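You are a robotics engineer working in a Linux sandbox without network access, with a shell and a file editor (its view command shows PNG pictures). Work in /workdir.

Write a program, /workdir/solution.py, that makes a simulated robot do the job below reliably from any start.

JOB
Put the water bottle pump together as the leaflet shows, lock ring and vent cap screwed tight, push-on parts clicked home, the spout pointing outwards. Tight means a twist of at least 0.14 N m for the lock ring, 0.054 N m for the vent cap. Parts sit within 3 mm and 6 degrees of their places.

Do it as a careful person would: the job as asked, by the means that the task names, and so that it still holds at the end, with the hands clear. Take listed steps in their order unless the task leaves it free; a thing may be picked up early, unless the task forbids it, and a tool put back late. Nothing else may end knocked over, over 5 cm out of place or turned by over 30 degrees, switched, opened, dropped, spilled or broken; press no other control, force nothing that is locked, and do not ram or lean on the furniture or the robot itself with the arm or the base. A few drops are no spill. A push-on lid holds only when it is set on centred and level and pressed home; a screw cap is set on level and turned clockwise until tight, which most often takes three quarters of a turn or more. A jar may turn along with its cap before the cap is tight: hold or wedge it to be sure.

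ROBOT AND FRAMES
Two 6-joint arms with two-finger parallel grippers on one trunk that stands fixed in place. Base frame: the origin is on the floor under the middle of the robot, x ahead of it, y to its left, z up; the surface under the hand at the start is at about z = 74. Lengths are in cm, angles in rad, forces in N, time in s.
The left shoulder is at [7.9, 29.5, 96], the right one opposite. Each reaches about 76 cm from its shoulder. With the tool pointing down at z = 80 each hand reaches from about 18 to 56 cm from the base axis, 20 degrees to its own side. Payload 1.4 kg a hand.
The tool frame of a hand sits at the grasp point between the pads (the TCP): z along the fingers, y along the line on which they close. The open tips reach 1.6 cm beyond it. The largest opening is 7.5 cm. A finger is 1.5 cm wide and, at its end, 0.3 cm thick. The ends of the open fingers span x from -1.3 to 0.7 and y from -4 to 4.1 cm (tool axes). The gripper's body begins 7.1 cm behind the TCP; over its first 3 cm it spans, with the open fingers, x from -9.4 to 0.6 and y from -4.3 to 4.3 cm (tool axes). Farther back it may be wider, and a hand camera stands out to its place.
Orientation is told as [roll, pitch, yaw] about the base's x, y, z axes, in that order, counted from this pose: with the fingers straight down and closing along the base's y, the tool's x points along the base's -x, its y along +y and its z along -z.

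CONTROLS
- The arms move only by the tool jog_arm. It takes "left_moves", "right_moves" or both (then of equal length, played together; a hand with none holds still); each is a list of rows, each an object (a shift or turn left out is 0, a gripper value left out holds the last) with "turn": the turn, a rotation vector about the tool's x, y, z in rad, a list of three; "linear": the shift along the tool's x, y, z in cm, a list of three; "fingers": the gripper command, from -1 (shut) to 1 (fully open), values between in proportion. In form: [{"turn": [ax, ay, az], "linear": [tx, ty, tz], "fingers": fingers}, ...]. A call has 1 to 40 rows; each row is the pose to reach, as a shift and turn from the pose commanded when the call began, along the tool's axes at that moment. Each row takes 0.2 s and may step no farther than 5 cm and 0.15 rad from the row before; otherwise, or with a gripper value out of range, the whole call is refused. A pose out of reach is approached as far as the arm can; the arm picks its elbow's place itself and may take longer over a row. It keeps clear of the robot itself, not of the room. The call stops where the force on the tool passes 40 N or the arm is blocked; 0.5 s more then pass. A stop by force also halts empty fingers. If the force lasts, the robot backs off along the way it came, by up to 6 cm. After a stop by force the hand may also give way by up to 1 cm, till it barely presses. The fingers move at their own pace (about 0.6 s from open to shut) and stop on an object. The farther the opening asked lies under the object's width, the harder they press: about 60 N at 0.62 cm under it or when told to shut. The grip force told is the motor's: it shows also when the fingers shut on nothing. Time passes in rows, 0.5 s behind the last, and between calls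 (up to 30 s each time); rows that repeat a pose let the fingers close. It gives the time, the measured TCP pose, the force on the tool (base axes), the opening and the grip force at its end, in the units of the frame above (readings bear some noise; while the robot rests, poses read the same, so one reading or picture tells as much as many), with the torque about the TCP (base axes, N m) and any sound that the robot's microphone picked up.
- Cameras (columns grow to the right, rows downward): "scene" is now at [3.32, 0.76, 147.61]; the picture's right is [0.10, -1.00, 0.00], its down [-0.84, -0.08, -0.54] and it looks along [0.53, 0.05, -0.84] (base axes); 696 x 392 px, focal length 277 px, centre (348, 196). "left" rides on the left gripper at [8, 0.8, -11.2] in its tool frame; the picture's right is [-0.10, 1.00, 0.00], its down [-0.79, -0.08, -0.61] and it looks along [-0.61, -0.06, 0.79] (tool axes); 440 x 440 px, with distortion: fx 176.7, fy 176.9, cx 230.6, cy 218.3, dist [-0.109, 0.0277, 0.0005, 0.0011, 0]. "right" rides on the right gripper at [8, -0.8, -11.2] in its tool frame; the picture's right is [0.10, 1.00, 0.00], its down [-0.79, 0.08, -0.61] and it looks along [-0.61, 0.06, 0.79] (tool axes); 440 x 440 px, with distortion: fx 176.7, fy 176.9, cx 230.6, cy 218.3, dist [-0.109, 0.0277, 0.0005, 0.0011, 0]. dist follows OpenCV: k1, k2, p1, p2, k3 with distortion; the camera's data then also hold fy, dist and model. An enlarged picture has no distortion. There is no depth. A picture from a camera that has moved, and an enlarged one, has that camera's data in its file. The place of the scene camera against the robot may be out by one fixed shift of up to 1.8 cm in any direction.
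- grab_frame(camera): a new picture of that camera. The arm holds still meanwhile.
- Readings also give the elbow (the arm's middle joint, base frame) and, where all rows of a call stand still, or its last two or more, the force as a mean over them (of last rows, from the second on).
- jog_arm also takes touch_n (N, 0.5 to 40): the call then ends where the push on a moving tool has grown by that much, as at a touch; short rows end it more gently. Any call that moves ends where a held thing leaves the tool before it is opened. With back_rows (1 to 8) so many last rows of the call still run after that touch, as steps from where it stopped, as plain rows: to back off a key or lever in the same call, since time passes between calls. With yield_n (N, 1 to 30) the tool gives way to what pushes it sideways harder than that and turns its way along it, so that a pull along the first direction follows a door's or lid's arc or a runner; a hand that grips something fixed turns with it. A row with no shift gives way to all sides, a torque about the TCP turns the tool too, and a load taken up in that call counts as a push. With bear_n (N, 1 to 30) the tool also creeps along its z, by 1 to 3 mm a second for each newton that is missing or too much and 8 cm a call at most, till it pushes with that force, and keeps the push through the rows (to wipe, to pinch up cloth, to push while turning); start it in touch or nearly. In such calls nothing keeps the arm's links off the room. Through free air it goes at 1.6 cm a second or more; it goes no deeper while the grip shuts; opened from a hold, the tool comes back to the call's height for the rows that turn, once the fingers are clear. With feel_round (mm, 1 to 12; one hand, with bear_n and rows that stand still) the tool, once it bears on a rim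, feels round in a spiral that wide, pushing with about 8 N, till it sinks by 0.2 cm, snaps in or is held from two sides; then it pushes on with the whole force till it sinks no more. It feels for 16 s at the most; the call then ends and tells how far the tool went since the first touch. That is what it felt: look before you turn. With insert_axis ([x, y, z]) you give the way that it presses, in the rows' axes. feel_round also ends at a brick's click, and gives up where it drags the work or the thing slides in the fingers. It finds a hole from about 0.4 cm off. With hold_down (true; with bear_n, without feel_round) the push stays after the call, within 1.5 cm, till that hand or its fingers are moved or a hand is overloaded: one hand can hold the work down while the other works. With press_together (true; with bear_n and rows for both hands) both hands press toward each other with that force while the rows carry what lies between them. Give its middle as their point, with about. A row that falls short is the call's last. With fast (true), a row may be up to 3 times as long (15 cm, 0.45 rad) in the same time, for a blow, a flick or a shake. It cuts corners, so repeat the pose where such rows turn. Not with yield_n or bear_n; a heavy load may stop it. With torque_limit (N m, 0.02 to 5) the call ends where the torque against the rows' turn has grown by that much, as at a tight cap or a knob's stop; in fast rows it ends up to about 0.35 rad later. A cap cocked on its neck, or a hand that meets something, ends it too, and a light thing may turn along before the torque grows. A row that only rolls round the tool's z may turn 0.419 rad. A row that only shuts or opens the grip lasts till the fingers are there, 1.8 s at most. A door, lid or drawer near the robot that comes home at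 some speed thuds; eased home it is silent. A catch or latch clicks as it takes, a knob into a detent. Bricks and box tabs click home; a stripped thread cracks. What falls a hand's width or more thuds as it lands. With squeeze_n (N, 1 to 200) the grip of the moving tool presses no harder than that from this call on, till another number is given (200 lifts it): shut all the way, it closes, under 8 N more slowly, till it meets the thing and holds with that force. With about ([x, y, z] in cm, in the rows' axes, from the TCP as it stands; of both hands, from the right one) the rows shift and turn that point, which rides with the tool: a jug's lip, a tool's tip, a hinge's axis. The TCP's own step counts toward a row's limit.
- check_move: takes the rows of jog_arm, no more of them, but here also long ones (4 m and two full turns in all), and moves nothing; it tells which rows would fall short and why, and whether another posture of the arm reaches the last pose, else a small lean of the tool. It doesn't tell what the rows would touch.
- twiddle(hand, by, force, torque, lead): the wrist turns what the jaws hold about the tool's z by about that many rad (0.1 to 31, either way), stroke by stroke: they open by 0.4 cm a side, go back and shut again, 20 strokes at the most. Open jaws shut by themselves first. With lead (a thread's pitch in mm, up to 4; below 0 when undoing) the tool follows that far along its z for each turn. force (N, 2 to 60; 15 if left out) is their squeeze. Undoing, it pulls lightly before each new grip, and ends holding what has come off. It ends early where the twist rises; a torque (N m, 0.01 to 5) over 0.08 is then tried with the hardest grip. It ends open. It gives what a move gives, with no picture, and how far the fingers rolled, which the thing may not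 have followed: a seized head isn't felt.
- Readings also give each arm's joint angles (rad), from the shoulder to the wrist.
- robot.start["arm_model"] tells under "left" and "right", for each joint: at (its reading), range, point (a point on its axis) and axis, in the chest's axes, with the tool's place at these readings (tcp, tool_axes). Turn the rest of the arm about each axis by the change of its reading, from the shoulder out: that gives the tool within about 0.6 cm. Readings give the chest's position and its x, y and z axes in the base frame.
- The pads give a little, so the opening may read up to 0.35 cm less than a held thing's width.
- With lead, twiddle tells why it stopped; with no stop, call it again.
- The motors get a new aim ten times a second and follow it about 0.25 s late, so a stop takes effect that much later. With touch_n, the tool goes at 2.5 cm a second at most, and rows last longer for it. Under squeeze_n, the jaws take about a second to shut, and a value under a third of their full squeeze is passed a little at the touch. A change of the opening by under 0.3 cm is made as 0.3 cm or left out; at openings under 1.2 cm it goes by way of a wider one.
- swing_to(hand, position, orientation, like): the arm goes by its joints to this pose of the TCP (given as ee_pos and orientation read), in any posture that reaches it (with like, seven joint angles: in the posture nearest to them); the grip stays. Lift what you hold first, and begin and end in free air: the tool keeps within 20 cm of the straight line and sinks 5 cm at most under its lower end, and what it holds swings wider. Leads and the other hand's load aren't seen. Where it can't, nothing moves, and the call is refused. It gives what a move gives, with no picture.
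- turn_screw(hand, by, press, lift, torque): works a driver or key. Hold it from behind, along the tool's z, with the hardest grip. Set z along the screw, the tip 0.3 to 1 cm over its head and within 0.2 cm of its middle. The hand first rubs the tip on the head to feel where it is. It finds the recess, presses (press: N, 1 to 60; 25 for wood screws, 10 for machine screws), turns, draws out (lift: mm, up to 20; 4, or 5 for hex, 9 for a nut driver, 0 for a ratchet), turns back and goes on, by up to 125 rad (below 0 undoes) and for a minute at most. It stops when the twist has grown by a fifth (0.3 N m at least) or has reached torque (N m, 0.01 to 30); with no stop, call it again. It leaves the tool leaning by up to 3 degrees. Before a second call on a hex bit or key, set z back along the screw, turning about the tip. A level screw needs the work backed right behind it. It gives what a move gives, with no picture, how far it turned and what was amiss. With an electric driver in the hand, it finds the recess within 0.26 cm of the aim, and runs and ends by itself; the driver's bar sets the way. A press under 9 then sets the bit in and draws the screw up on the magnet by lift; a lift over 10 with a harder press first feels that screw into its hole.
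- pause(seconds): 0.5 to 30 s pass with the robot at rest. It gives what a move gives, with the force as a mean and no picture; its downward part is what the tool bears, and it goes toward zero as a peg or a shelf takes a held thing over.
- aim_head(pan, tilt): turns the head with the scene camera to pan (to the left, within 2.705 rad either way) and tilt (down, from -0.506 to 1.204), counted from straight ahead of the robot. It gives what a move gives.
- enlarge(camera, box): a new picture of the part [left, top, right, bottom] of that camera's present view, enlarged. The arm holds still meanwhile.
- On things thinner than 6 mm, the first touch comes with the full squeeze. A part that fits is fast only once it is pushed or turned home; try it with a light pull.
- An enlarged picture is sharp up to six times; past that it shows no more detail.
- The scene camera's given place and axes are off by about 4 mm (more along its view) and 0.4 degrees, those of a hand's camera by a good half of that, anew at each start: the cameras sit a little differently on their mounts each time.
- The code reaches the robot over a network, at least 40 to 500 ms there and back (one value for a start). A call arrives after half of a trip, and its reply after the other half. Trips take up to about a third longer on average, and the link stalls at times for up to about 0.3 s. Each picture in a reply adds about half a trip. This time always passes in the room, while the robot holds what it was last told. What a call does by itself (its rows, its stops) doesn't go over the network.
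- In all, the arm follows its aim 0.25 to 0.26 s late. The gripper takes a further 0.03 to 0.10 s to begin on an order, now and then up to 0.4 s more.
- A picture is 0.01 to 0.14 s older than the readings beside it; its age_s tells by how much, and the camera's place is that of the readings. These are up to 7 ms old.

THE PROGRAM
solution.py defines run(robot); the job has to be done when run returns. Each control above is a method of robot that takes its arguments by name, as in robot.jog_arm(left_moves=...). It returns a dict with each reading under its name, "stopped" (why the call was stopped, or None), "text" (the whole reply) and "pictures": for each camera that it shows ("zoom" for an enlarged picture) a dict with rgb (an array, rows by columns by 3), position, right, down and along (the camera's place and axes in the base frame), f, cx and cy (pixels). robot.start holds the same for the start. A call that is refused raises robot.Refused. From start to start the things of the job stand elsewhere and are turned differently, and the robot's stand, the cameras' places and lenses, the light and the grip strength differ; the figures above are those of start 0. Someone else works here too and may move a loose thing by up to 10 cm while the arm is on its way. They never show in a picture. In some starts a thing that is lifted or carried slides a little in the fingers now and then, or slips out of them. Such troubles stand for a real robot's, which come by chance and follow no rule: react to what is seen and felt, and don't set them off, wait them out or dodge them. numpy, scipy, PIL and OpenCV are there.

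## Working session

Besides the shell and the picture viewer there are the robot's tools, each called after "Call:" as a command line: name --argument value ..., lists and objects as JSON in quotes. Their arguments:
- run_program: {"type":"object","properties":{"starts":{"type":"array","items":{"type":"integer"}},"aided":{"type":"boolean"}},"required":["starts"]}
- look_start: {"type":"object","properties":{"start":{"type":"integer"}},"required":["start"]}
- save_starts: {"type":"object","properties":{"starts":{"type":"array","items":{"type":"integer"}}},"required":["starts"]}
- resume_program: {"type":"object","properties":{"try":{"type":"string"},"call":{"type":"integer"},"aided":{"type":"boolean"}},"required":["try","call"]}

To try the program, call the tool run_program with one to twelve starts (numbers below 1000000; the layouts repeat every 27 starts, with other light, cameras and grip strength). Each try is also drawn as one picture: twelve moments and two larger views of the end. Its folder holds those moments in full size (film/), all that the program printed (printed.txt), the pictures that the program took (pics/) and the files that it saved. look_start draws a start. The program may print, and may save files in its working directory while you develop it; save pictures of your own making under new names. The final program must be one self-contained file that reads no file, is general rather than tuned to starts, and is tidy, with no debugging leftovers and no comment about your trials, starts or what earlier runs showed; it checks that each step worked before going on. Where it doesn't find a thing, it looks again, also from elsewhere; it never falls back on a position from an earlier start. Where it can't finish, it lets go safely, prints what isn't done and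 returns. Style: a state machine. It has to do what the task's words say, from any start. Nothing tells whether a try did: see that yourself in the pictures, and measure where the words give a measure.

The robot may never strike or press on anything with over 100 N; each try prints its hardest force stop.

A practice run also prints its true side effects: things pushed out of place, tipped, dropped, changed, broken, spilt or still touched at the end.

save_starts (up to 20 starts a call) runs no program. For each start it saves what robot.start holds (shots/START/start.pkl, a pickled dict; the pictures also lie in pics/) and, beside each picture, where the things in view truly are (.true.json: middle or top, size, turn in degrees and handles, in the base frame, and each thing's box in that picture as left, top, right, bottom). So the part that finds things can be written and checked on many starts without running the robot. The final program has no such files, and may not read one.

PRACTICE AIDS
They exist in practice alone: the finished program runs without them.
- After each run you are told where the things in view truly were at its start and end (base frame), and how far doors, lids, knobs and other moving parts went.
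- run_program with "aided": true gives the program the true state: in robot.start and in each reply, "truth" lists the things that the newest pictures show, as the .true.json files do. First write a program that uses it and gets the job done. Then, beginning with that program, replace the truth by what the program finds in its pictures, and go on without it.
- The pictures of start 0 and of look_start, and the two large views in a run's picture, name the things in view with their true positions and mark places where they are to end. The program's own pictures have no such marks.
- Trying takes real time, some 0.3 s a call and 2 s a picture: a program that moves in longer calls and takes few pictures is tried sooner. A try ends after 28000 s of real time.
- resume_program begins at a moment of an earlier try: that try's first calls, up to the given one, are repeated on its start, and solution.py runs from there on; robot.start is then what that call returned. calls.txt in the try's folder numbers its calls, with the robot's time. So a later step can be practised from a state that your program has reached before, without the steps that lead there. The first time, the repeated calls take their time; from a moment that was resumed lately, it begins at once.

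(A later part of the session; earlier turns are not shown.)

```bash
cd /workdir && ls && wc -l src/*.py exp/*.py && cat runs/011_start0/log.txt | head -150
```

```text
__pycache__
base0.py
cal_body.py
cal_fing.py
cal_parts.py
calib.py
exp
exp_common.py
kin0.py
kinerr.py
lib.py
mk.sh
models0.py
mont.py
pics
plot.py
runs
shots
solution.py
src
start0
tmp
   97 src/a_geometry.py
  161 src/b_shapes.py
  123 src/c_parts.py
  141 src/d_fit.py
   62 src/e_chain.py
  120 src/f_belief.py
  247 src/g_arm.py
  290 src/h_sight.py
  120 src/i_plan.py
  152 src/j_hands.py
   26 exp/bot3.py
   78 exp/dev.py
   26 exp/e1.py
   17 exp/e2.py
 1660 total
[3 3]    REPLY jog_arm None left joints allow a turn about the tool's z of: [2.094, -2.094]
[4 5]    REPLY jog_arm None right joints allow a turn about the tool's z of: [2.094, -2.094]
[6 5]   fit#1 s seal ring 0.94 108 [ 0.7  -0.04 -0.95] [-0.  -0.1  0. ]
[7 5]   fit#2 s dish 0.73 129 [-0.63 -0.25  1.1 ] [ 0.  -0.1 -0.1]
[7 5]   fit#3 s valve cage 0.80 119 [-0.03 -0.02  0.05] [-0.  0.  0.]
[7 5]   fit#4 s lock ring 0.92 182 [-0.19  0.06  0.3 ] [-0.1 -0.1  0.1]
[8 5]   fit#5 s vent cap 0.92 51 [ 0.11 -0.04 -0.21] [-0.  -0.1 -0.1]
[9 5]   fit#6 s press top 0.86 193 [-0.1   0.06  0.16] [-0.2 -0.2  0. ]
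[10 5]   fit#7 s spout 0.78 169 [ 0.22 -0.02 -0.52] [ 0.1 -0.1 -0. ]
[11 5]   fit#8 s bellows 0.76 339 [-0.09 -0.06  0.24] [ 0.  0. -0.]
[12 5]   fit#9 s pump body 0.82 568 [ 0.14  0.   -0.23] [ 0.   0.2 -0. ]
[12 5]   fit#10 s riser pipe 0.82 137 [ 0.02 -0.01 -0.04] [ 1.2 -0.1  0.1]
[12 5] missing []
[12 5]   truth pump body [-1.14 -0.75 -0.  ]
[12 5]   truth seal ring [-1.09 -0.79 -0.05]
[12 5]   truth valve cage [-1.3  -0.79 -0.  ]
[12 5]   truth bellows [-1.27 -0.79  0.  ]
[12 5]   truth lock ring [-1.03 -0.88  0.05]
[12 5]   truth vent cap [-1.03 -0.89 -0.  ]
[12 5]   truth riser pipe [-1.16 -0.82  0.08]
[12 5]   truth spout [-1.14 -0.83 -0.01]
[12 5]   truth press top [-0.9  -0.9  -0.02]
[12 5] [[ 36.67 -51.93   3.03  77.93]
 [ 43.3  -66.09   5.48  81.12]
 [ 47.1  -49.1    3.19  78.14]
 [ 55.9  -55.79   2.92  77.79]
 [ 76.64  29.11   3.15  78.09]]
[12 5] calibrate left
[12 5] park right
[13 10]    REPLY jog_arm None left joints allow a turn about the tool's z of: [2.094, -2.094]
[15 10]   fit#11 l dish 0.74 158 [1.76 0.15 0.89] [-0.2 -3.2  0.4]
[16 13]    REPLY jog_arm None left joints allow a turn about the tool's z of: [3.316, -0.873]
[17 13]   fit#12 l dish 0.69 157 [ 0.12 -0.38  0.18] [-0.3 -1.7 -1.1]
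[17 13]   fit#13 l valve cage 0.74 54 [-0.15 -0.06 -0.15] [-0.2  0.1 -0.1]
[18 18]    REPLY jog_arm None left joints allow a turn about the tool's z of: [0.698, -3.316]
[19 18]   fit#14 l valve cage 0.66 119 [ 0.44  0.48 -0.4 ] [-0.6 -0.6  2. ]
[19 18]   fit#15 l dish 0.72 120 [ 0.06  0.16 -0.1 ] [ 0.3  0.  -1.6]
[20 20]    REPLY jog_arm None left joints allow a turn about the tool's z of: [2.094, -2.094]
[21 20]   fit#16 l pump body 0.78 491 [-0.35 -0.24  0.19] [-0.4 -0.6 -1.2]
[21 20]   fit#17 l seal ring 0.90 26 [-0.06 -0.04  0.06] [-0.2 -0.2 -0.1]
[22 23]    REPLY jog_arm None left joints allow a turn about the tool's z of: [1.396, -2.793]
[23 23]   fit#18 l dish 0.66 156 [-0.16  0.12  0.22] [-0.1 -0.1  1.1]
[24 26]    REPLY jog_arm None left joints allow a turn about the tool's z of: [2.793, -1.396]
[25 26]   fit#19 l dish 0.76 145 [ 0.16 -0.02 -0.07] [ 0.2  0.4 -0.6]
[25 26] True [-0.18 -0.03  0.22] [ -4.35   7.69  30.81  38.55  -8.92 -25.18  -2.92  -0.45  -0.11  -4.53  -2.32  -3.77   0.64   2.16   1.45] [ 0.2  -0.29  0.19  0.   -0.    0.   -0.34 -0.06 -0.07  0.   -0.    0.  ]
[25 26]   truth pump body [-1.5  -0.22 -0.01]
[25 26]   truth seal ring [-1.47 -0.28 -0.05]
[25 26]   truth valve ball [-1.81 -0.03  0.  ]
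[25 26]   truth valve cage [-1.63 -0.23 -0.  ]
[25 26]   truth bellows [-1.62 -0.24  0.  ]
[25 26]   truth lock ring [-1.41 -0.37  0.05]
[25 26]   truth vent cap [-1.42 -0.38 -0.  ]
[25 26]   truth riser pipe [-1.54 -0.3   0.08]
[25 26]   truth spout [-1.52 -0.3  -0.01]
[25 26]   truth press top [-1.3  -0.39 -0.02]
[25 26] calibrate right
[25 26] park left
[26 28]    REPLY jog_arm None left joints allow a turn about the tool's z of: [2.094, -2.269]
[27 31]    REPLY jog_arm None right joints allow a turn about the tool's z of: [2.094, -2.094]
[29 31]   fit#20 r vent cap 0.85 49 [1.59 0.95 0.15] [ 0.7 -1.7 -0.3]
[29 31]   fit#21 r lock ring 0.92 159 [-0.02  0.28 -0.09] [-0.1  0.4  0.3]
[29 31]   fit#22 r riser pipe 0.79 106 [-0.02 -0.09 -0.07] [-0.1 -0.1  0.2]
[30 34]    REPLY jog_arm None right joints allow a turn about the tool's z of: [3.316, -0.698]
[31 34]   fit#23 r riser pipe 0.68 139 [ 0.49 -0.01  0.01] [-0.1 -0.   0.1]
[31 34]   fit#24 r spout 0.81 117 [-0.18  0.1  -0.1 ] [-1.4 -1.2  0.5]
[32 40]    REPLY jog_arm None right joints allow a turn about the tool's z of: [0.873, -3.316]
[33 40]   fit#25 r press top 0.89 204 [-0.14 -0.24  0.27] [-0.1 -0.1 -0.4]
[34 44]    REPLY jog_arm None right joints allow a turn about the tool's z of: [2.094, -1.92]
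[35 44]   fit#26 r seal ring 0.96 118 [0.32 0.16 0.03] [ 0.4 -0.3  0.7]
[36 46]    REPLY jog_arm None right joints allow a turn about the tool's z of: [1.396, -2.793]
[37 46]   fit#27 r riser pipe 0.72 132 [ 0.13 -0.06  0.1 ] [ 0.3 -0.   0.6]
[37 46]   fit#28 r spout 0.74 141 [-0.01 -0.02  0.04] [0.5 0.7 0.5]
[37 46]   fit#29 r pump body 0.77 279 [ 0.05  0.08 -0.04] [ 0.4  0.3 -0.1]
[37 46] True [ 0.3  0.1 -0.1] [-1.07  2.54  9.07 16.31 -7.33 36.22 -2.47 -1.69 -0.63 -3.05 -2.56 -3.11  2.41  1.59  1.16] [-0.21 -0.31  0.16 -0.    0.   -0.    0.02  0.04 -0.13  0.   -0.    0.  ]
[37 46]   truth pump body [-1.26  0.09 -0.  ]
[37 46]   truth seal ring [-1.23  0.04 -0.05]
[37 46]   truth valve ball [-1.59  0.27  0.  ]
[37 46]   truth valve cage [-1.43  0.08 -0.  ]
[37 46]   truth bellows [-1.41  0.06  0.  ]
[37 46]   truth lock ring [-1.18 -0.06  0.05]
[37 46]   truth vent cap [-1.19 -0.05  0.01]
[37 46]   truth riser pipe [-1.26 -0.01  0.03]
[37 46]   truth spout [-1.29 -0.01 -0.04]
[37 46]   truth press top [-1.05 -0.07 -0.02]
[37 46] park right
[38 50]    REPLY jog_arm None right joints allow a turn about the tool's z of: [2.094, -2.094]
[39 50] [-0.08  0.76 -0.01  0.    0.    0.  ]
[39 50] CHECKPOINT cal 39
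[39 50] take pump body left 0.20 
[39 50] park right
[40 54]    REPLY jog_arm None left joints allow a turn about the tool's z of: [2.094, -1.92]
[41 54]   fit#30 l pump body 0.65 622 [ 0.11 -0.11 -0.26] [ 0.3  0.6 -0.3]
[42 55]    REPLY jog_arm None left joints allow a turn about the tool's z of: [2.094, -2.094]
[43 57]    REPLY jog_arm None left joints allow a turn about the tool's z of: [2.094, -2.094]
[43 57]   hover l 1 calls; miss [0.   0.04 0.01] [-0.5 -0.2 -0.2] up 23 lag [  7  24 -13 -30  11 -12]
[44 57]   fit#31 l pump body 0.68 702 [-0.03 -0.2  -0.11] [0.1 0.3 0. ]
[45 59]    REPLY jog_arm None left joints allow a turn about the tool's z of: [2.094, -2.094]
[45 59]   hover l 1 calls; miss [-0.09 -0.03  0.02] [-0.3  0.  -0.2] up 25 lag [  9  26 -15 -25  11 -13]
[46 60]    REPLY jog_arm None left joints allow a turn about the tool's z of: [2.094, -2.094]
[46 60]   descend [ 0.45 -0.29  0.44 -0.41 -1.06  0.02] F [-3.  3.  3. -2. 15.  5.]
[47 62]    REPLY jog_arm None left joints allow a turn about the tool's z of: [2.094, -2.094]
[48 64]    REPLY jog_arm None left joints allow a turn about the tool's z of: [2.094, -1.92]
[49 64]   fit#32 l pump body 0.68 681 [ 0.01 -0.05 -0.01] [-0.1  0.2  0.1]
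[49 64] put_down left left 0.20 
[50 67]    REPLY jog_arm None left joints allow a turn about the tool's z of: [0.873, -3.316]
[51 67]   fit#33 l pump body 0.65 692 [ 0.02 -0.07 -0.04] [-0.3 -0.1 -0.5]
[52 68]    REPLY jog_arm None left joints allow a turn about the tool's z of: [0.873, -3.316]
[53 70]    REPLY jog_arm None left joints allow a turn about the tool's z of: [0.873, -3.316]
[53 70]   hover l 1 calls; miss [0.03 0.08 0.01] [-0.3 -0.1  1.1] up 22 lag [  8  17  11 -28 -16   2]
[54 71]    REPLY jog_arm None left joints allow a turn about the tool's z of: [0.873, -3.316]
[54 71]   descend [-0.08 -0.19 -0.09  0.22  0.12 -1.21] F [-0.  3.  5.  6. 20. -4.]
[55 72]    REPLY jog_arm None left joints allow a turn about the tool's z of: [0.873, -3.316]
[56 73]    REPLY jog_arm None left joints allow a turn about the tool's z of: [0.873, -3.316]
[57 73]   fit#34 l pump body 0.68 770 [ 0.08  0.   -0.08] [-0.4  0.1  0.1]
[57 73] CHECKPOINT body 57
[57 73] real 38 s
```

```bash
cd /workdir && cat src/a_geometry.py src/b_shapes.py src/c_parts.py
```

```text
import cv2
import numpy as np
from scipy import ndimage
from scipy.spatial import ConvexHull
from scipy.spatial.distance import cdist
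from scipy.spatial.transform import Rotation

# ---------------------------------------------------------------- geometry
# Lengths are in cm and angles in rad. A pose is a 4 x 4 matrix.

EX, EY, EZ = np.eye(3)
DOWN = np.diag([-1.0, 1.0, -1.0])      # tool axes with the fingers straight down
TABLE = 74.0


def norm(v):
    return float(np.sqrt(np.dot(v, v)))


def unit(v):
    return np.asarray(v, float) / max(norm(v), 1e-12)


def cross(a, b):
    return np.array([a[1] * b[2] - a[2] * b[1], a[2] * b[0] - a[0] * b[2], a[0] * b[1] - a[1] * b[0]])


def rot(v):
    """The rotation matrix of a rotation vector."""
    return cv2.Rodrigues(np.array(v, float))[0]


def rotvec(R):
    s = 0.5 * np.array([R[2, 1] - R[1, 2], R[0, 2] - R[2, 0], R[1, 0] - R[0, 1]])
    c = 0.5 * (R[0, 0] + R[1, 1] + R[2, 2] - 1)
    if c < -0.9:
        return Rotation.from_matrix(R[:3, :3]).as_rotvec()
    return unit(s) * np.arctan2(norm(s), c)


def swing(a, b):
    """The shortest rotation that takes direction a to direction b."""
    c = cross(a, b)
    return rot(unit(c) * np.arctan2(norm(c), np.dot(a, b)))


def pose(t=(0, 0, 0), R=None):
    T = np.eye(4)
    T[:3, 3] = t
    if R is not None:
        T[:3, :3] = R
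    return T


def inv(T):
    return pose(-T[:3, :3].T @ T[:3, 3], T[:3, :3].T)


def apply(T, points):
    return np.asarray(points, float) @ T[:3, :3].T + T[:3, 3]


def nudged(T, d):
    """T shifted by d[:3] and turned about its own origin by d[3:], both in the outer frame."""
    return pose(T[:3, 3] + d[:3], rot(d[3:]) @ T[:3, :3])


def gap(A, B):
    """The shift and turn that take pose B to pose A."""
    return np.r_[A[:3, 3] - B[:3, 3], rotvec(A[:3, :3] @ B[:3, :3].T)]


def lifted(T, height):
    return pose(T[:3, 3] + height * EZ, T[:3, :3])


def heading(angle):
    return np.array([np.cos(angle), np.sin(angle), 0.0])


def azimuth(v):
    return float(np.arctan2(v[1], v[0]))


def wrap(angle):
    return (angle + np.pi) % (2 * np.pi) - np.pi


def angle_between(a, b):
    return float(np.arctan2(norm(cross(a, b)), np.dot(a, b)))


def tool_axes(yaw, lean=0.0, towards=None):
    """Tool axes turned by yaw about the vertical, the fingertips then leant towards an azimuth."""
    side = heading((yaw if towards is None else towards) - np.pi / 2)
    return rot(side * lean) @ rot(EZ * yaw) @ DOWN


# ---------------------------------------------------------------- shapes

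class Turned:
    """A solid of revolution. The profile (r, z, weight) runs with the material on its left;
    the weight tells how far the circle through that corner is trusted as an edge."""

    def __init__(self, profile, frame=None, outline=1.0, solid=True):
        p = np.array(profile, float)
        self.r, self.z, self.weight = p.T
        self.frame = np.eye(4) if frame is None else frame
        self.outline, self.solid = outline, solid
        d = np.diff(p[:, :2], axis=0)
        self.length = np.hypot(*d.T)
        self.normal = np.c_[d[:, 1], -d[:, 0]] / self.length[:, None]
        n = np.r_[self.normal[:1], self.normal] + np.r_[self.normal, self.normal[-1:]]
        self.corner_normal = n / np.hypot(*n.T)[:, None]

    def edges(self, eye, step):
        """Rows of point, tangent, outward normal and weight for the edges as seen from eye."""
        c = apply(inv(self.frame), eye)
        rows = []
        for r, z, w, (nr, nz) in zip(self.r, self.z, self.weight, self.corner_normal):
            if w > 0:
                a = np.linspace(0, 2 * np.pi, max(12, int(2 * np.pi * r / step)), endpoint=False)
                co, si, one = np.cos(a), np.sin(a), np.ones_like(a)
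                rows.append(np.c_[r * co, r * si, z * one, -si, co, 0 * one, nr * co, nr * si, nz * one, w * one])
        for i, (nr, nz) in enumerate(self.normal):
            if self.outline == 0 or nr < 0.3 or self.length[i] < 0.3:
                continue
            k = (self.r[i] - nz * (c[2] - self.z[i]) / nr) / max(np.hypot(c[0], c[1]), 1e-6)
            if abs(k) < 0.97:
                count = max(1, int(self.length[i] / step))
                s = (np.arange(count)[:, None] + 0.5) / count
                for a in azimuth(c) + np.arccos(k) * np.array([1, -1]):
                    out = heading(a)
                    p0, p1 = (self.r[j] * out + self.z[j] * EZ for j in (i, i + 1))
                    rest = np.r_[unit(p1 - p0), nr * out + nz * EZ, self.outline]
                    rows.append(np.c_[p0 + s * (p1 - p0), np.tile(rest, (count, 1))])
        rows = np.vstack(rows) if rows else np.zeros((0, 10))
        R = self.frame[:3, :3]
        return np.c_[apply(self.frame, rows[:, :3]), rows[:, 3:6] @ R.T, rows[:, 6:9] @ R.T, rows[:, 9]]

    def hides(self, points, eye):
        if not self.solid:
            return np.zeros(len(points), bool)
        back = inv(self.frame)
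        p = apply(back, points)
        d = apply(back, eye) - p
        x, y, z, dx, dy, dz = (v[:, None] for v in (*p.T, *d.T))
        r0, r1, z0, z1 = self.r[:-1], self.r[1:], self.z[:-1], self.z[1:]
        flat = abs(z1 - z0) < 1e-6
        with np.errstate(all="ignore"):
            t = (z0[flat] - z) / dz
            r = np.hypot(x + t * dx, y + t * dy)
            hit = ((t > 0) & (t < 1) & ((r - r0[flat]) * (r - r1[flat]) <= 0)).any(1)
            r0, r1, z0, z1 = r0[~flat], r1[~flat], z0[~flat], z1[~flat]
            slope = (r1 - r0) / (z1 - z0)
            m, dm = r0 + slope * (z - z0), slope * dz
            a, b, c = dx * dx + dy * dy - dm * dm, x * dx + y * dy - m * dm, x * x + y * y - m * m
            root = np.sqrt(b * b - a * c)
            for t in ((-b - root) / a, (-b + root) / a):
                h = z + t * dz
                hit |= ((t > 0) & (t < 1) & ((h - z0) * (h - z1) <= 0)).any(1)
        return hit


class Hull:
    """A convex solid that only hides what lies behind it."""

    def __init__(self, corners):
        self.planes = np.unique(ConvexHull(corners).equations.round(6), axis=0)

    def edges(self, eye, step):
        return np.zeros((0, 10))

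    def hides(self, points, eye):
        a = points @ self.planes[:, :3].T + self.planes[:, 3]
        b = self.planes[:, :3] @ eye + self.planes[:, 3]
        with np.errstate(all="ignore"):
            t = a / (a - b)
        enter = np.where((a > 0) & (b <= 0), t, 0).max(1)
        leave = np.where((a <= 0) & (b > 0), t, 1).min(1)
        return (enter < leave) & ~((a > 0) & (b > 0)).any(1)


class Wire:
    """Edges along a chain of points; it hides nothing."""

    def __init__(self, points):
        self.points = np.array(points, float)

    def edges(self, eye, step):
        rows = []
        for a, b in zip(self.points, self.points[1:]):
            count = max(1, int(norm(b - a) / step))
            s = (np.arange(count)[:, None] + 0.5) / count
            rows.append(np.c_[a + s * (b - a), np.tile(np.r_[unit(b - a), unit(eye - a), 1], (count, 1))])
        return np.vstack(rows)

    def hides(self, points, eye):
        return np.zeros(len(points), bool)


class Ball:
    def __init__(self, centre, radius):
        self.centre, self.radius = np.array(centre, float), radius

    def edges(self, eye, step):
        d = eye - self.centre
        R, k = swing(EZ, unit(d)), self.radius / norm(d)
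        a = np.linspace(0, 2 * np.pi, max(24, int(2 * np.pi * self.radius / step)), endpoint=False)
        co, si, one = np.cos(a), np.sin(a), np.ones_like(a)
        n = np.c_[co * np.sqrt(1 - k * k), si * np.sqrt(1 - k * k), k * one] @ R.T
        return np.c_[self.centre + self.radius * n, np.c_[-si, co, 0 * one] @ R.T, n, one]

    def hides(self, points, eye):
        d, m = eye - points, self.centre - points
        t = np.clip((m * d).sum(1) / (d * d).sum(1), 0, 1)
        return np.linalg.norm(m - t[:, None] * d, axis=1) < self.radius


class Beads:
    """Spheres (x, y, z, radius) that only hide what lies behind them."""

    def __init__(self, beads):
        self.beads = beads

    def hides(self, points, eye):
        d, m = points - eye, self.beads[:, :3] - eye
        length, along = (d * d).sum(1)[:, None], d @ m.T
        t = np.clip(along / length, 0, 1)
        return ((m * m).sum(1) - 2 * t * along + t * t * length < self.beads[:, 3] ** 2).any(1)


def rod(a, b, radius):
    """The outline of a rounded edge from a to b."""
    a, b = np.array(a, float), np.array(b, float)
    return Turned([(radius, 0, 0), (radius, norm(b - a), 0)], pose(a, swing(EZ, unit(b - a))), solid=False)


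def rounded_bar(x0, x1, half, z0, z1, radius):
    """A bar along x with rounded edges, open at x0."""
    x, y, zs = x1 - np.sign(x1) * radius, half - radius, (z0 + radius, z1 - radius)
    rods = [rod((x0, s * y, z), (x, s * y, z), radius) for s in (-1, 1) for z in zs]
    rods += [rod((x, -y, z), (x, y, z), radius) for z in zs]
    rods += [rod((x, s * y, zs[0]), (x, s * y, zs[1]), radius) for s in (-1, 1)]
    corners = np.array([(u, s * y, z) for u in (x0, x) for s in (-1, 1) for z in zs])
    return rods + [Hull(np.vstack([corners + s * radius * e for e in np.eye(3) for s in (-1, 1)]))]


def hidden(things, points, eye):
    """Which points lie behind any of the things, each given as (shape, pose)."""
    out = np.zeros(len(points), bool)
    for shape, T in things:
        back = inv(T)
        p, c = apply(back, points), apply(back, eye)
        for piece in shape:
            out |= piece.hides(p, c)
    return out



# ---------------------------------------------------------------- the parts of the pump
# A part's frame has its origin in the middle of its foot and z up as it sits in the pump.
# The body's x runs along its outlet arm, the spout's x along its tube.

OUTLET, VENT = 5.03, -4.83
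TIPPED = rot(EY * np.pi / 2)


class Kind:
    """What is known of a part beforehand.

    colour: log(red / green) and log(blue / green), less those of the table top.
    bulk: upright cylinders (x, foot, top, radius) that enclose it.
    width, hold: the grip's width, and the height of the TCP over its foot.
    seat: its place in the body's frame. entry: how far above that it first meets the pump.
    """

    def __init__(self, name, colour, shape, bulk, width, hold, seat=(0, 0, 0), entry=0.0, lying=(), round_=True):
        self.name, self.colour, self.shape, self.bulk = name, np.array(colour), shape, np.array(bulk, float)
        self.width, self.hold, self.seat, self.entry = width, hold, pose(seat), entry
        self.lying, self.round = list(lying), round_
        rim = np.array([heading(a) for a in np.arange(12) * np.pi / 6])
        self.skin = np.vstack([r * rim + (x, 0, z) for x, z0, z1, r in bulk
                               for z in np.linspace(z0, z1, 2 + int((z1 - z0) / 1.5))])
        self.middle = (self.skin.min(0) + self.skin.max(0)) / 2
        self.radius = np.linalg.norm(self.skin - self.middle, axis=1).max()
        self.height, self.across = self.skin[:, 2].max(), np.ptp(self.skin[:, 1])


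def on_side(height, slope=0.0):
    return pose(height * EZ, rot(EY * slope) @ TIPPED)


def on_head(height):
    return pose(height * EZ, DOWN)


BODY = Kind(
    "pump body", (-0.165, 0.115),
    [Turned([(0, 0, 0), (3.42, 0, .5), (3.22, 2.57, 1), (2.47, 3.39, .6), (2.47, 5.68, .5), (2.4, 5.79, .5),
             (2.16, 5.79, .3), (2.09, 5.67, .7), (2.09, 3.96, .7), (.84, 3.96, .7), (.84, 5.39, 1), (.69, 5.39, .6),
             (.44, 5.08, 1), (.44, 3, 0), (0, 3, 0)]),
     Turned([(.46, 3.37, .4), (.46, 4.59, .5), (.32, 4.8, .5), (0, 4.8, 0)], pose(OUTLET * EX)),
     Turned([(.36, 3.16, .2), (.36, 4.2, .2), (.28, 4.32, .4), (0, 4.32, 0)], pose(VENT * EX), outline=0.3),
     *rounded_bar(2, 5.9, .88, 1.39, 3.37, .3), *rounded_bar(-2, -5.59, .77, 1.78, 3.16, .3)],
    [(0, 0, 2.9, 3.4), (0, 2.9, 5.8, 2.47), (3.9, 1.4, 3.4, .9), (OUTLET, 1.4, 3.4, 1), (OUTLET, 3.4, 4.8, .46),
     (-3.8, 1.8, 3.2, .8), (VENT, 1.8, 3.2, .9), (VENT, 3.2, 4.4, .4)],
    width=4.9, hold=5.6, round_=False)
SEAL = Kind(
    "seal ring", (0.55, -0.05),
    [Turned([(1.11, 0, .5), (2, 0, .5), (2, .64, 1), (1.11, .64, 1), (1.11, 0, 0)])],
    [(0, 0, .7, 2)], width=4.0, hold=1.8, seat=(0, 0, 3.97), entry=1.82)
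BALL = Kind(
    "valve ball", (-0.55, -0.08), [Ball((0, 0, .8), .8)],
    [(0, 0, 1.6, .8)], width=1.6, hold=1.95, seat=(0, 0, 5.01))
DISH = Kind(
    "dish", (-0.17, 0.11),
    [Turned([(0, 0, 0), (1.9, 0, 0), (2.7, .92, .7), (2.6, 1.05, .7), (0, .4, 0)], outline=0)],
    [(0, 0, 1.05, 2.7)], width=5.4, hold=2.0)
CAGE = Kind(
    "valve cage", (-0.02, -0.57),
    [Turned([(.9, 0, 0), (1.29, 0, .6), (1.29, .8, .4), (1.2, .81, 0), (1.2, 2.19, 0), (1.29, 2.2, .4),
             (1.29, 2.5, .3), (1.2, 2.6, .8), (0, 2.6, 0)])],
    [(0, 0, 2.6, 1.3)], width=2.58, hold=2.95, seat=(0, 0, 4.7), entry=0.9, lying=[on_side(1.29), on_head(2.6)])
BELLOWS = Kind(
    "bellows", (-0.28, 0.225),
    [Turned([(0, 0, 0), (2.01, 0, .5), (2.01, .96, 1), (1.3, .97, 0),
             *[corner for i in range(6) for corner in ((1.3, 1.13 + .81 * i, 0), (1.86, 1.535 + .81 * i, .6))],
             (1.59, 5.99, .5), (.9, 6.2, .6), (.9, 7, .8), (.72, 7.2, .6), (0, 7.2, 0)])],
    [(0, 0, 1, 2.02), (0, 1, 6, 1.86), (0, 6, 7.2, .9)],
    width=3.7, hold=3.7, seat=(0, 0, 4.7), entry=1.1, lying=[on_side(2.03, 0.035)])
RING = Kind(
    "lock ring", (0.11, 0.52),
    [Turned([(2.5, 0, 0), (2.9, 0, .5), (2.9, 1.78, 0), (2.835, 1.88, 1), (1.91, 1.88, 1), (1.91, 1.55, .5),
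             (2.5, 1.54, 0), (2.5, 0, 0)], outline=0.6)],
    [(0, 0, 1.9, 2.9)], width=5.8, hold=2.15, seat=(0, 0, 4.3), entry=1.5, lying=[on_side(2.9), on_head(1.88)])
CAP = Kind(
    "vent cap", (0.23, -0.37),
    [Turned([(0, 0, 0), (1.1, 0, .5), (1.1, 1.5, 0), (1.05, 1.6, 1), (0, 1.6, 0)], outline=0.6)],
    [(0, 0, 1.6, 1.1)], width=2.2, hold=2.05, seat=(VENT, 0, 3.2), entry=1.15, lying=[on_side(1.1), on_head(1.6)])
PIPE = Kind(
    "riser pipe", (-0.17, 0.12),
    [Turned([(0, 1.4, 0), (.49, 1.39, 0), (.49, .1, .4), (.6, 0, .5), (.955, 0, 1), (.955, 1.6, .6), (.705, 1.8, .8),
             (.705, 4.8, .8), (.465, 4.81, .3), (.465, 5.8, .4), (.31, 6, .6), (0, 6, 0)])],
    [(0, 0, 1.7, .96), (0, 1.7, 4.8, .71), (0, 4.8, 6, .47)],
    width=1.41, hold=4.3, seat=(OUTLET, 0, 3.38), entry=1.42, lying=[on_side(1.08, 0.078)])
SPOUT = Kind(
    "spout", (-0.45, 0.42),
    [Turned([(0, 1.4, 0), (.48, 1.39, 0), (.48, .15, .3), (.62, 0, .5), (.955, 0, 1), (.955, 2.62, .6),
             (.71, 2.82, .5), (0, 2.82, 0)]),
     Turned([(.5, 0, 0), (.5, 6.05, 0)], pose(2.02 * EZ, TIPPED)),
     Turned([(0, 0, 0), (.52, 0, 1), (.61, 2.38, .3), (.44, 2.64, .5), (0, 2.64, 0)], pose(6.05 * EX))],
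    [(0, 0, 2.82, .96), (1.7, 1.5, 2.5, .5), (3, 1.5, 2.5, .5), (4.4, 1.5, 2.5, .5), (6.05, 0, 2.64, .6)],
    width=1.91, hold=2.3, seat=(OUTLET, 0, 8.18), entry=1.2, round_=False,
    lying=[pose(0.955 * EZ, rot(EY * 0.057) @ rot(EX * s * np.pi / 2)) for s in (1, -1)])
TOP = Kind(
    "press top", (-0.62, 0.485),
    [Turned([(0, 0, 0), (2.6, 0, .6), (2.6, 1.5, 1), (2.1, 1.95, .6), (.85, 1.95, 1), (.68, 1.95, 1), (.28, 1.95, 1),
             (0, 1.95, 0)])],
    [(0, 0, 1.95, 2.6)], width=5.2, hold=1.9, seat=(0, 0, 10.9), entry=1.0, lying=[on_side(2.6), on_head(1.95)])
STEPS = [SEAL, BALL, CAGE, BELLOWS, RING, CAP, PIPE, SPOUT, TOP]


# ---------------------------------------------------------------- the hand, in its tool frame

OPENING = 7.5
TIP = 1.6
FINGER = np.array([(1.45, -0.55, 0.3), (0.4, -1.5, 0.48), (-1.25, -2.8, 0.76), (-3, -5.2, 1.4), (-4.4, -7.5, 1.95),
                   (-5.4, -9.4, 2.35), (-6.5, -9.4, 2.35)])     # z, far edge in x, thickness
FINGER_EDGE = 0.7                                               # the edge on the camera's side
FINGERTIPS = [Wire([(-2.74, s * 3.8, -1.23), (-.52, s * 3.75, 1.37), (.64, s * 3.75, 1.37), (.64, s * 4.01, 1.37),
                    (.64, s * 4.49, -1.25), (.64, s * 5.17, -3.2)]) for s in (-1, 1)]
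FINGER_HULLS = {s: [Hull([(x, s * y, z + 0.05) for z, far, thick in rows for x in (far - 0.07, FINGER_EDGE + 0.03)
                          for y in (-0.05, thick + 0.07)]) for rows in (FINGER[:3], FINGER[2:])] for s in (-1, 1)}
PALM = [Hull([(x, y, z) for x in (-9.4, 0.7) for y in (-4.2, 4.2) for z in (-8.5, -6.1)])]
FINGER_BEADS = np.array([(x, t / 2, min(z + 0.15, TIP - t / 2), t / 2) for z, far, t in FINGER[:-1]
                         for x in np.linspace(far + t / 2, FINGER_EDGE - t / 2, 2 + int(-far / 1.3))])
HAND_BEADS = np.array([*[(x, y, -7.4, 1.3) for x in (-8.2, -5.7, -3.2, -0.6) for y in (-3, 0, 3)],
                       (-4.4, 0, -10.5, 3.2), (-4.4, 0, -13.5, 3.2), (-8.2, 0, -9.5, 1.5), (-4.4, 0, -16.6, 4.2),
                       (1, 0, -11, 0.7), (3, 0, -11, 0.7), (5, 0, -11, 0.7)])
BULKY_BEADS = len(HAND_BEADS) + 10      # those of the hand, its camera and the arm's links
```

```bash
cd /workdir && cat src/d_fit.py src/e_chain.py src/f_belief.py
```

```text
# ---------------------------------------------------------------- fitting shapes to pictures

def camera_frame(picture):
    axes = np.array([picture["right"], picture["down"], picture["along"]], float).T
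    return pose(picture["position"], Rotation.from_matrix(axes).as_matrix())


class View:
    """An undistorted picture with its camera."""

    def __init__(self, picture):
        self.frame = self.told = camera_frame(picture)
        self.f, self.centre = float(picture["f"]), np.array([picture["cx"], picture["cy"]], float) - 0.5
        self.rgb = np.ascontiguousarray(picture["rgb"])
        self.size = np.array(self.rgb.shape[1::-1])
        r, g, b = cv2.split(cv2.GaussianBlur(self.rgb.astype(np.float32), (0, 0), 0.8))
        self.planes = cv2.merge([(r + g + b) / 3, 1.2 * (r - g), 1.2 * (b - g)])

    @property
    def eye(self):
        return self.frame[:3, 3]

    def project(self, points):
        c = apply(inv(self.frame), points)
        return self.centre + self.f * c[..., :2] / np.maximum(c[..., 2:], 1e-3)

    def ray(self, pixel):
        return self.frame[:3, :3] @ unit(np.r_[(np.asarray(pixel) - self.centre) / self.f, 1])

    def on_plane(self, pixel, z):
        d = self.ray(pixel)
        return self.eye + d * (z - self.eye[2]) / min(d[2], -1e-3)

    def inside(self, pixels, margin=2):
        return ((pixels > margin) & (pixels < self.size - 1 - margin)).all(-1)

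    def sample(self, image, pixels):
        return cv2.remap(image, pixels.astype(np.float32), None, cv2.INTER_LINEAR, borderMode=cv2.BORDER_REPLICATE)


class Outline:
    """The visible edges of some things in a view, and how they move with the first thing's pose."""

    def __init__(self, view, things, screens=(), spacing=5.0):
        origin = things[0][1][:3, 3]
        step = spacing * norm(view.eye - origin) / view.f
        rows = []
        for shape, T in things:
            e = np.vstack([piece.edges(apply(inv(T), view.eye), step) for piece in shape])
            R = T[:3, :3]
            rows.append(np.c_[apply(T, e[:, :3]), e[:, 3:6] @ R.T, e[:, 6:9] @ R.T, e[:, 9]])
        e = np.vstack(rows)
        e = e[view.inside(view.project(e[:, :3]))]
        e = e[~hidden([*things, *screens], e[:, :3] + 0.025 * e[:, 6:9], view.eye)]
        self.points, self.weight = e[:, :3], e[:, 9]
        self.pixels = view.project(self.points)
        t = view.project(self.points + 0.01 * e[:, 3:6]) - self.pixels
        self.along = t / np.maximum(np.linalg.norm(t, axis=1, keepdims=True), 1e-9)
        self.across = np.c_[self.along[:, 1], -self.along[:, 0]]
        depth = apply(inv(view.frame), self.points)[:, 2:]
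        g = np.c_[view.f * self.across, -((self.pixels - view.centre) * self.across).sum(1)] / depth
        g = g @ view.frame[:3, :3].T
        self.jacobian = np.c_[g, np.cross(self.points - origin, g)]

    def find_edges(self, view, reach, keep=5):
        """For each point, the offsets across the outline of the clearest edges, and their clearness."""
        s = np.arange(-reach - 2, reach + 3)
        line = self.pixels[:, None] + s[None, :, None] * self.across[:, None]
        profile = sum(view.sample(view.planes, line + k * self.along[:, None]) for k in (-1.5, 0, 1.5)) / 3
        g = np.linalg.norm(profile[:, 2:] - profile[:, :-2], axis=2) / 2
        left, mid, right = g[:, :-2], g[:, 1:-1], g[:, 2:]
        contrast = mid / (0.02 * profile[:, 2:-2, 0] + 1.2)
        clear = np.where((mid > left) & (mid >= right), contrast ** 2 / (1 + contrast ** 2), 0)
        clear *= np.sqrt(mid / (ndimage.maximum_filter1d(g, 9, axis=1)[:, 1:-1] + 1e-6))
        offset = s[2:-2] + 0.5 * (right - left) / np.maximum(2 * mid - left - right, 1e-6)
        best = np.argsort(-clear, axis=1)[:, :keep]
        return np.take_along_axis(np.clip(offset, -reach, reach), best, 1), np.take_along_axis(clear, best, 1)


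class Fit:
    """A fitted pose, the share of the outline that lies on edges, and the pose's information matrix."""

    def __init__(self, T, score, count, info):
        self.T, self.score, self.count, self.info = T, score, count, info


def spread(shift, tilt, turn=None, axis=EZ):
    """The information matrix of a pose known to within a shift, a tilt of the axis and a turn about it."""
    info = np.zeros((6, 6))
    info[:3, :3] = np.diag(np.ones(3) / np.square(shift))
    along = np.outer(axis, axis)
    info[3:, 3:] = (np.eye(3) - along) / tilt ** 2 + along / (tilt if turn is None else turn) ** 2
    return info


def refine(view, things, T, prior, screens=(), blurs=(5, 2.5, 1.3, 0.9), expected=None):
    """Fits things, given as (shape, pose in the first one's frame), to the picture's edges from pose T."""
    expected = T if expected is None else expected
    fit = Fit(T, 0.0, 0, np.zeros((6, 6)))
    for blur in blurs:
        line = Outline(view, [(shape, T @ at) for shape, at in things], screens)
        if len(line.points) < 10:
            return Fit(T, 0.0, 0, np.zeros((6, 6)))
        offset, clear = line.find_edges(view, int(2.5 * blur) + 2)
        J, d, off = line.jacobian, np.zeros(6), gap(T, expected)
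        for sigma in blur * np.array([1.2, 1, 1, 0.8, 0.8, 0.7, 0.7]):
            miss = offset - (J @ d)[:, None]
            p = clear * np.exp(-0.5 * (miss / sigma) ** 2)
            total = p.sum(1) + 1e-9
            w = line.weight * total / (total + 0.25) / (4 * sigma ** 2)
            info = J.T @ (w[:, None] * J)
            d += np.linalg.solve(info + prior, J.T @ (w * (p * miss).sum(1) / total) - prior @ (off + d))
        T = nudged(T, d)
        near = (clear * np.exp(-0.5 * ((offset - (J @ d)[:, None]) / 1.2) ** 2)).max(1)
        fit = Fit(T, float(near @ line.weight / line.weight.sum()), len(near), info)
    return fit


def slide(view, things, T, reach, screens=(), count=3):
    """The poses within reach of T, across the line of sight, at which the outline meets most edges."""
    line = Outline(view, [(shape, T @ at) for shape, at in things], screens)
    if len(line.points) < 10:
        return []
    if not hasattr(view, "directed"):
        small = cv2.GaussianBlur(view.planes, (0, 0), 1.0)
        gx, gy = (cv2.Sobel(small, cv2.CV_32F, *o, ksize=1) / 2 for o in ((1, 0), (0, 1)))
        level = (0.02 * small[..., 0] + 1.2) ** 2
        xx, xy, yy = ((a * b).sum(2) / level for a, b in ((gx, gx), (gx, gy), (gy, gy)))
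        view.directed = [cv2.GaussianBlur(m / (1 + xx + yy), (0, 0), 1.5)[::2, ::2] for m in (xx - yy, 2 * xy)]
    depth = apply(inv(view.frame), T[:3, 3])[2]
    n = int(np.clip(reach * view.f / depth / 2, 2, 100))
    a, b = (np.pad(m, n) for m in view.directed)
    total = np.zeros((2 * n + 1, 2 * n + 1), np.float32)
    for (u, v), (nx, ny), w in zip((line.pixels / 2).round().astype(int), line.across, line.weight):
        window = np.s_[v:v + 2 * n + 1, u:u + 2 * n + 1]
        total += w * (nx * nx - ny * ny) * a[window] + w * 2 * nx * ny * b[window]
    peaks = np.argwhere(total == ndimage.maximum_filter(total, 7))
    peaks = peaks[np.argsort(-total[tuple(peaks.T)])][:count]
    return [nudged(T, np.r_[view.frame[:3, :2] @ (2.0 * (p[::-1] - n)) * depth / view.f, 0, 0, 0]) for p in peaks]



# ---------------------------------------------------------------- kinematics

REAL_JOINTS = [0, 1, 3, 4, 5, 6]


class Chain:
    """An arm as the robot describes it: a turret, three parallel joints, a wrist and a roll."""

    def __init__(self, start, side):
        model = start["arm_model"][side]
        chest = pose(start["chest position"], np.array(start["chest axes"]).T)
        self.low, self.high = np.array(model["range"])[REAL_JOINTS].T
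        self.points = apply(chest, np.array(model["point"])[REAL_JOINTS])
        self.axes = np.array([unit(chest[:3, :3] @ model["axis"][j]) for j in REAL_JOINTS])
        self.tool = chest @ pose(model["tcp"], Rotation.from_matrix(np.array(model["tool_axes"]).T).as_matrix())
        self.tool, self.points, self.axes = self.unfold(-np.array(model["at"])[REAL_JOINTS])
        self.wrist = self.points[4] + self.axes[4] * ((self.points[5] - self.points[4]) @ self.axes[4])
        self.wrist_in_tool = apply(inv(self.tool), self.wrist)
        self.links = np.diff([complex(p[2], p[0]) for p in (*self.points[1:4], self.wrist)])

    def unfold(self, q):
        """The tool's pose, and a point on each joint's axis with its direction."""
        R, t, points, axes = np.eye(3), np.zeros(3), [], []
        for p, a, angle in zip(self.points, self.axes, q):
            points.append(R @ p + t)
            axes.append(R @ a)
            R = R @ rot(a * angle)
            t = points[-1] - R @ p
        return pose(t, R) @ self.tool, np.array(points), np.array(axes)

    def forward(self, q):
        return self.unfold(q)[0]

    def jacobian(self, q, point):
        """How the joints shift and turn a point that rides with the tool."""
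        _, points, axes = self.unfold(q)
        return np.vstack([np.cross(axes, point - points).T, axes.T])

    def inverse(self, T):
        """The joint angles for a tool pose, elbow up and ranges unchecked; None beyond the arm's length."""
        base, (upper, fore, last) = self.points[0], self.links
        w = apply(T, self.wrist_in_tool) - base
        turret = azimuth(w)
        R = rot(-turret * EZ) @ T[:3, :3]
        pitch = np.arctan2(R[0, 2], R[2, 2])
        bend = np.arccos(np.clip(R[:, 2] @ self.tool[:3, 2], -1, 1))
        roll = rotvec(rot(-bend * self.axes[4]) @ rot(-pitch * EY) @ R @ self.tool[:3, :3].T) @ self.axes[5]
        shoulder = self.points[1] - base
        d = complex(w[2] - shoulder[2], np.hypot(w[0], w[1]) - shoulder[0]) - last * np.exp(1j * pitch)
        c = (abs(d) ** 2 - abs(upper) ** 2 - abs(fore) ** 2) / (2 * abs(upper) * abs(fore))
        if abs(c) > 1:
            return None
        elbow = np.arccos(c) - np.angle(fore / upper)
        lift = np.angle(d / (upper + fore * np.exp(1j * elbow)))
        return np.array([turret * self.axes[0, 2], lift, elbow, wrap(pitch - lift - elbow), bend, roll])

    def room(self, q):
        """How far the joints are from their ends and the elbow from being straight."""
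        straight = -np.angle(self.links[1] / self.links[0])
        return min((q - self.low).min(), (self.high - q).min(), (q[2] - straight) / 2)


# ---------------------------------------------------------------- what is believed about the scene

def lever(origin, point):
    """How a shift and a turn about origin appear at point."""
    x, y, z = point - origin
    A = np.eye(6)
    A[:3, 3:] = [[0, z, -y], [-z, 0, x], [y, -x, 0]]
    return A


def twice(R):
    A = np.zeros((6, 6))
    A[:3, :3] = A[3:, 3:] = R
    return A


def variance(*sigmas):
    return np.diag(np.square(np.hstack(sigmas)))


class Belief:
    """A Kalman filter over the errors of the arms, the scene camera and the parts' poses.

    Each owner of errors has correct(step), and terms(point), which tells how they move that point."""

    def __init__(self):
        self.slots, self.cov = {}, np.zeros((0, 0))

    def start(self, owner, cov):
        if owner not in self.slots:
            self.slots[owner] = np.arange(len(cov)) + len(self.cov)
            self.cov = np.pad(self.cov, (0, len(cov)))
        self.fade(owner, np.zeros(len(cov)), cov)

    def fade(self, owner, keep, noise):
        slot = self.slots[owner]
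        self.cov[slot] *= keep[:, None]
        self.cov[:, slot] *= keep
        self.cov[np.ix_(slot, slot)] += noise

    def rows(self, thing, against, point):
        """How all errors show in the pose of one thing against another."""
        H = np.zeros((6, len(self.cov)))
        for sign, source in ((1, thing), (-1, against)):
            for owner, block in source.terms(point):
                H[:, self.slots[owner]] += sign * block
        return H

    def update(self, H, info, pull):
        """Takes in a measurement, given by its information matrix and that times its residual."""
        PH = self.cov @ H.T
        gain = PH @ np.linalg.inv(np.eye(6) + info @ H @ PH)
        step = gain @ pull
        self.cov -= gain @ info @ PH.T
        self.cov = (self.cov + self.cov.T) / 2
        for owner, slot in self.slots.items():
            owner.correct(step[slot])


class Part:
    """A part and its pose: on the table, or in the frame of the hand or the body that carries it."""

    def __init__(self, kind, belief):
        self.kind, self.belief = kind, belief
        self.local, self.parent, self.fitted = None, None, []

    @property
    def pose(self):
        return self.local if self.parent is None else self.parent.pose @ self.local

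    @property
    def middle(self):
        return apply(self.pose, self.kind.middle)

    @property
    def upright(self):
        return self.pose[2, 2] > 0.97

    def put(self, T, parent, cov):
        self.parent, self.local = parent, T if parent is None else inv(parent.pose) @ T
        self.belief.start(self, cov)

    def rest(self, T, within=0.3):
        """Stands or lies on the table at about T."""
        exact = 0.003 if abs(T[2, 2]) > 0.97 else 0.02
        self.put(T, None, variance(within, within, 3 * exact + 0.02, exact, exact, min(within / 5, 0.3)))

    def loosen(self, cov):
        self.belief.fade(self, np.ones(6), cov)

    def correct(self, step):
        self.local = nudged(self.local, step)

    def terms(self, point):
        block = lever(self.pose[:3, 3], point)
        if self.parent is None:
            return [(self, block)]
        return [(self, block @ twice(self.parent.pose[:3, :3])), *self.parent.terms(point)]

    def members(self):
        """Its kind and the kinds of the parts fitted to it, with their poses in its frame."""
        return [(self.kind, np.eye(4))] + [(part.kind, part.local) for part in self.fitted]

    def shapes(self):
        return [(kind.shape, at) for kind, at in self.members()]

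    def skin(self):
        return np.vstack([apply(at, kind.skin) for kind, at in self.members()])

    def columns(self):
        """Upright columns (x, y, radius, top) that cover it."""
        T = self.pose
        if not self.upright:
            p = apply(T, self.skin())
            return np.c_[p[:, :2], np.full(len(p), 0.2), p[:, 2]]
        tops = np.vstack([np.c_[apply(T @ at, np.c_[k.bulk[:, 0], 0 * k.bulk[:, 0], k.bulk[:, 2]]), k.bulk[:, 3]]
                          for k, at in self.members()])
        return tops[:, [0, 1, 3, 2]]
```

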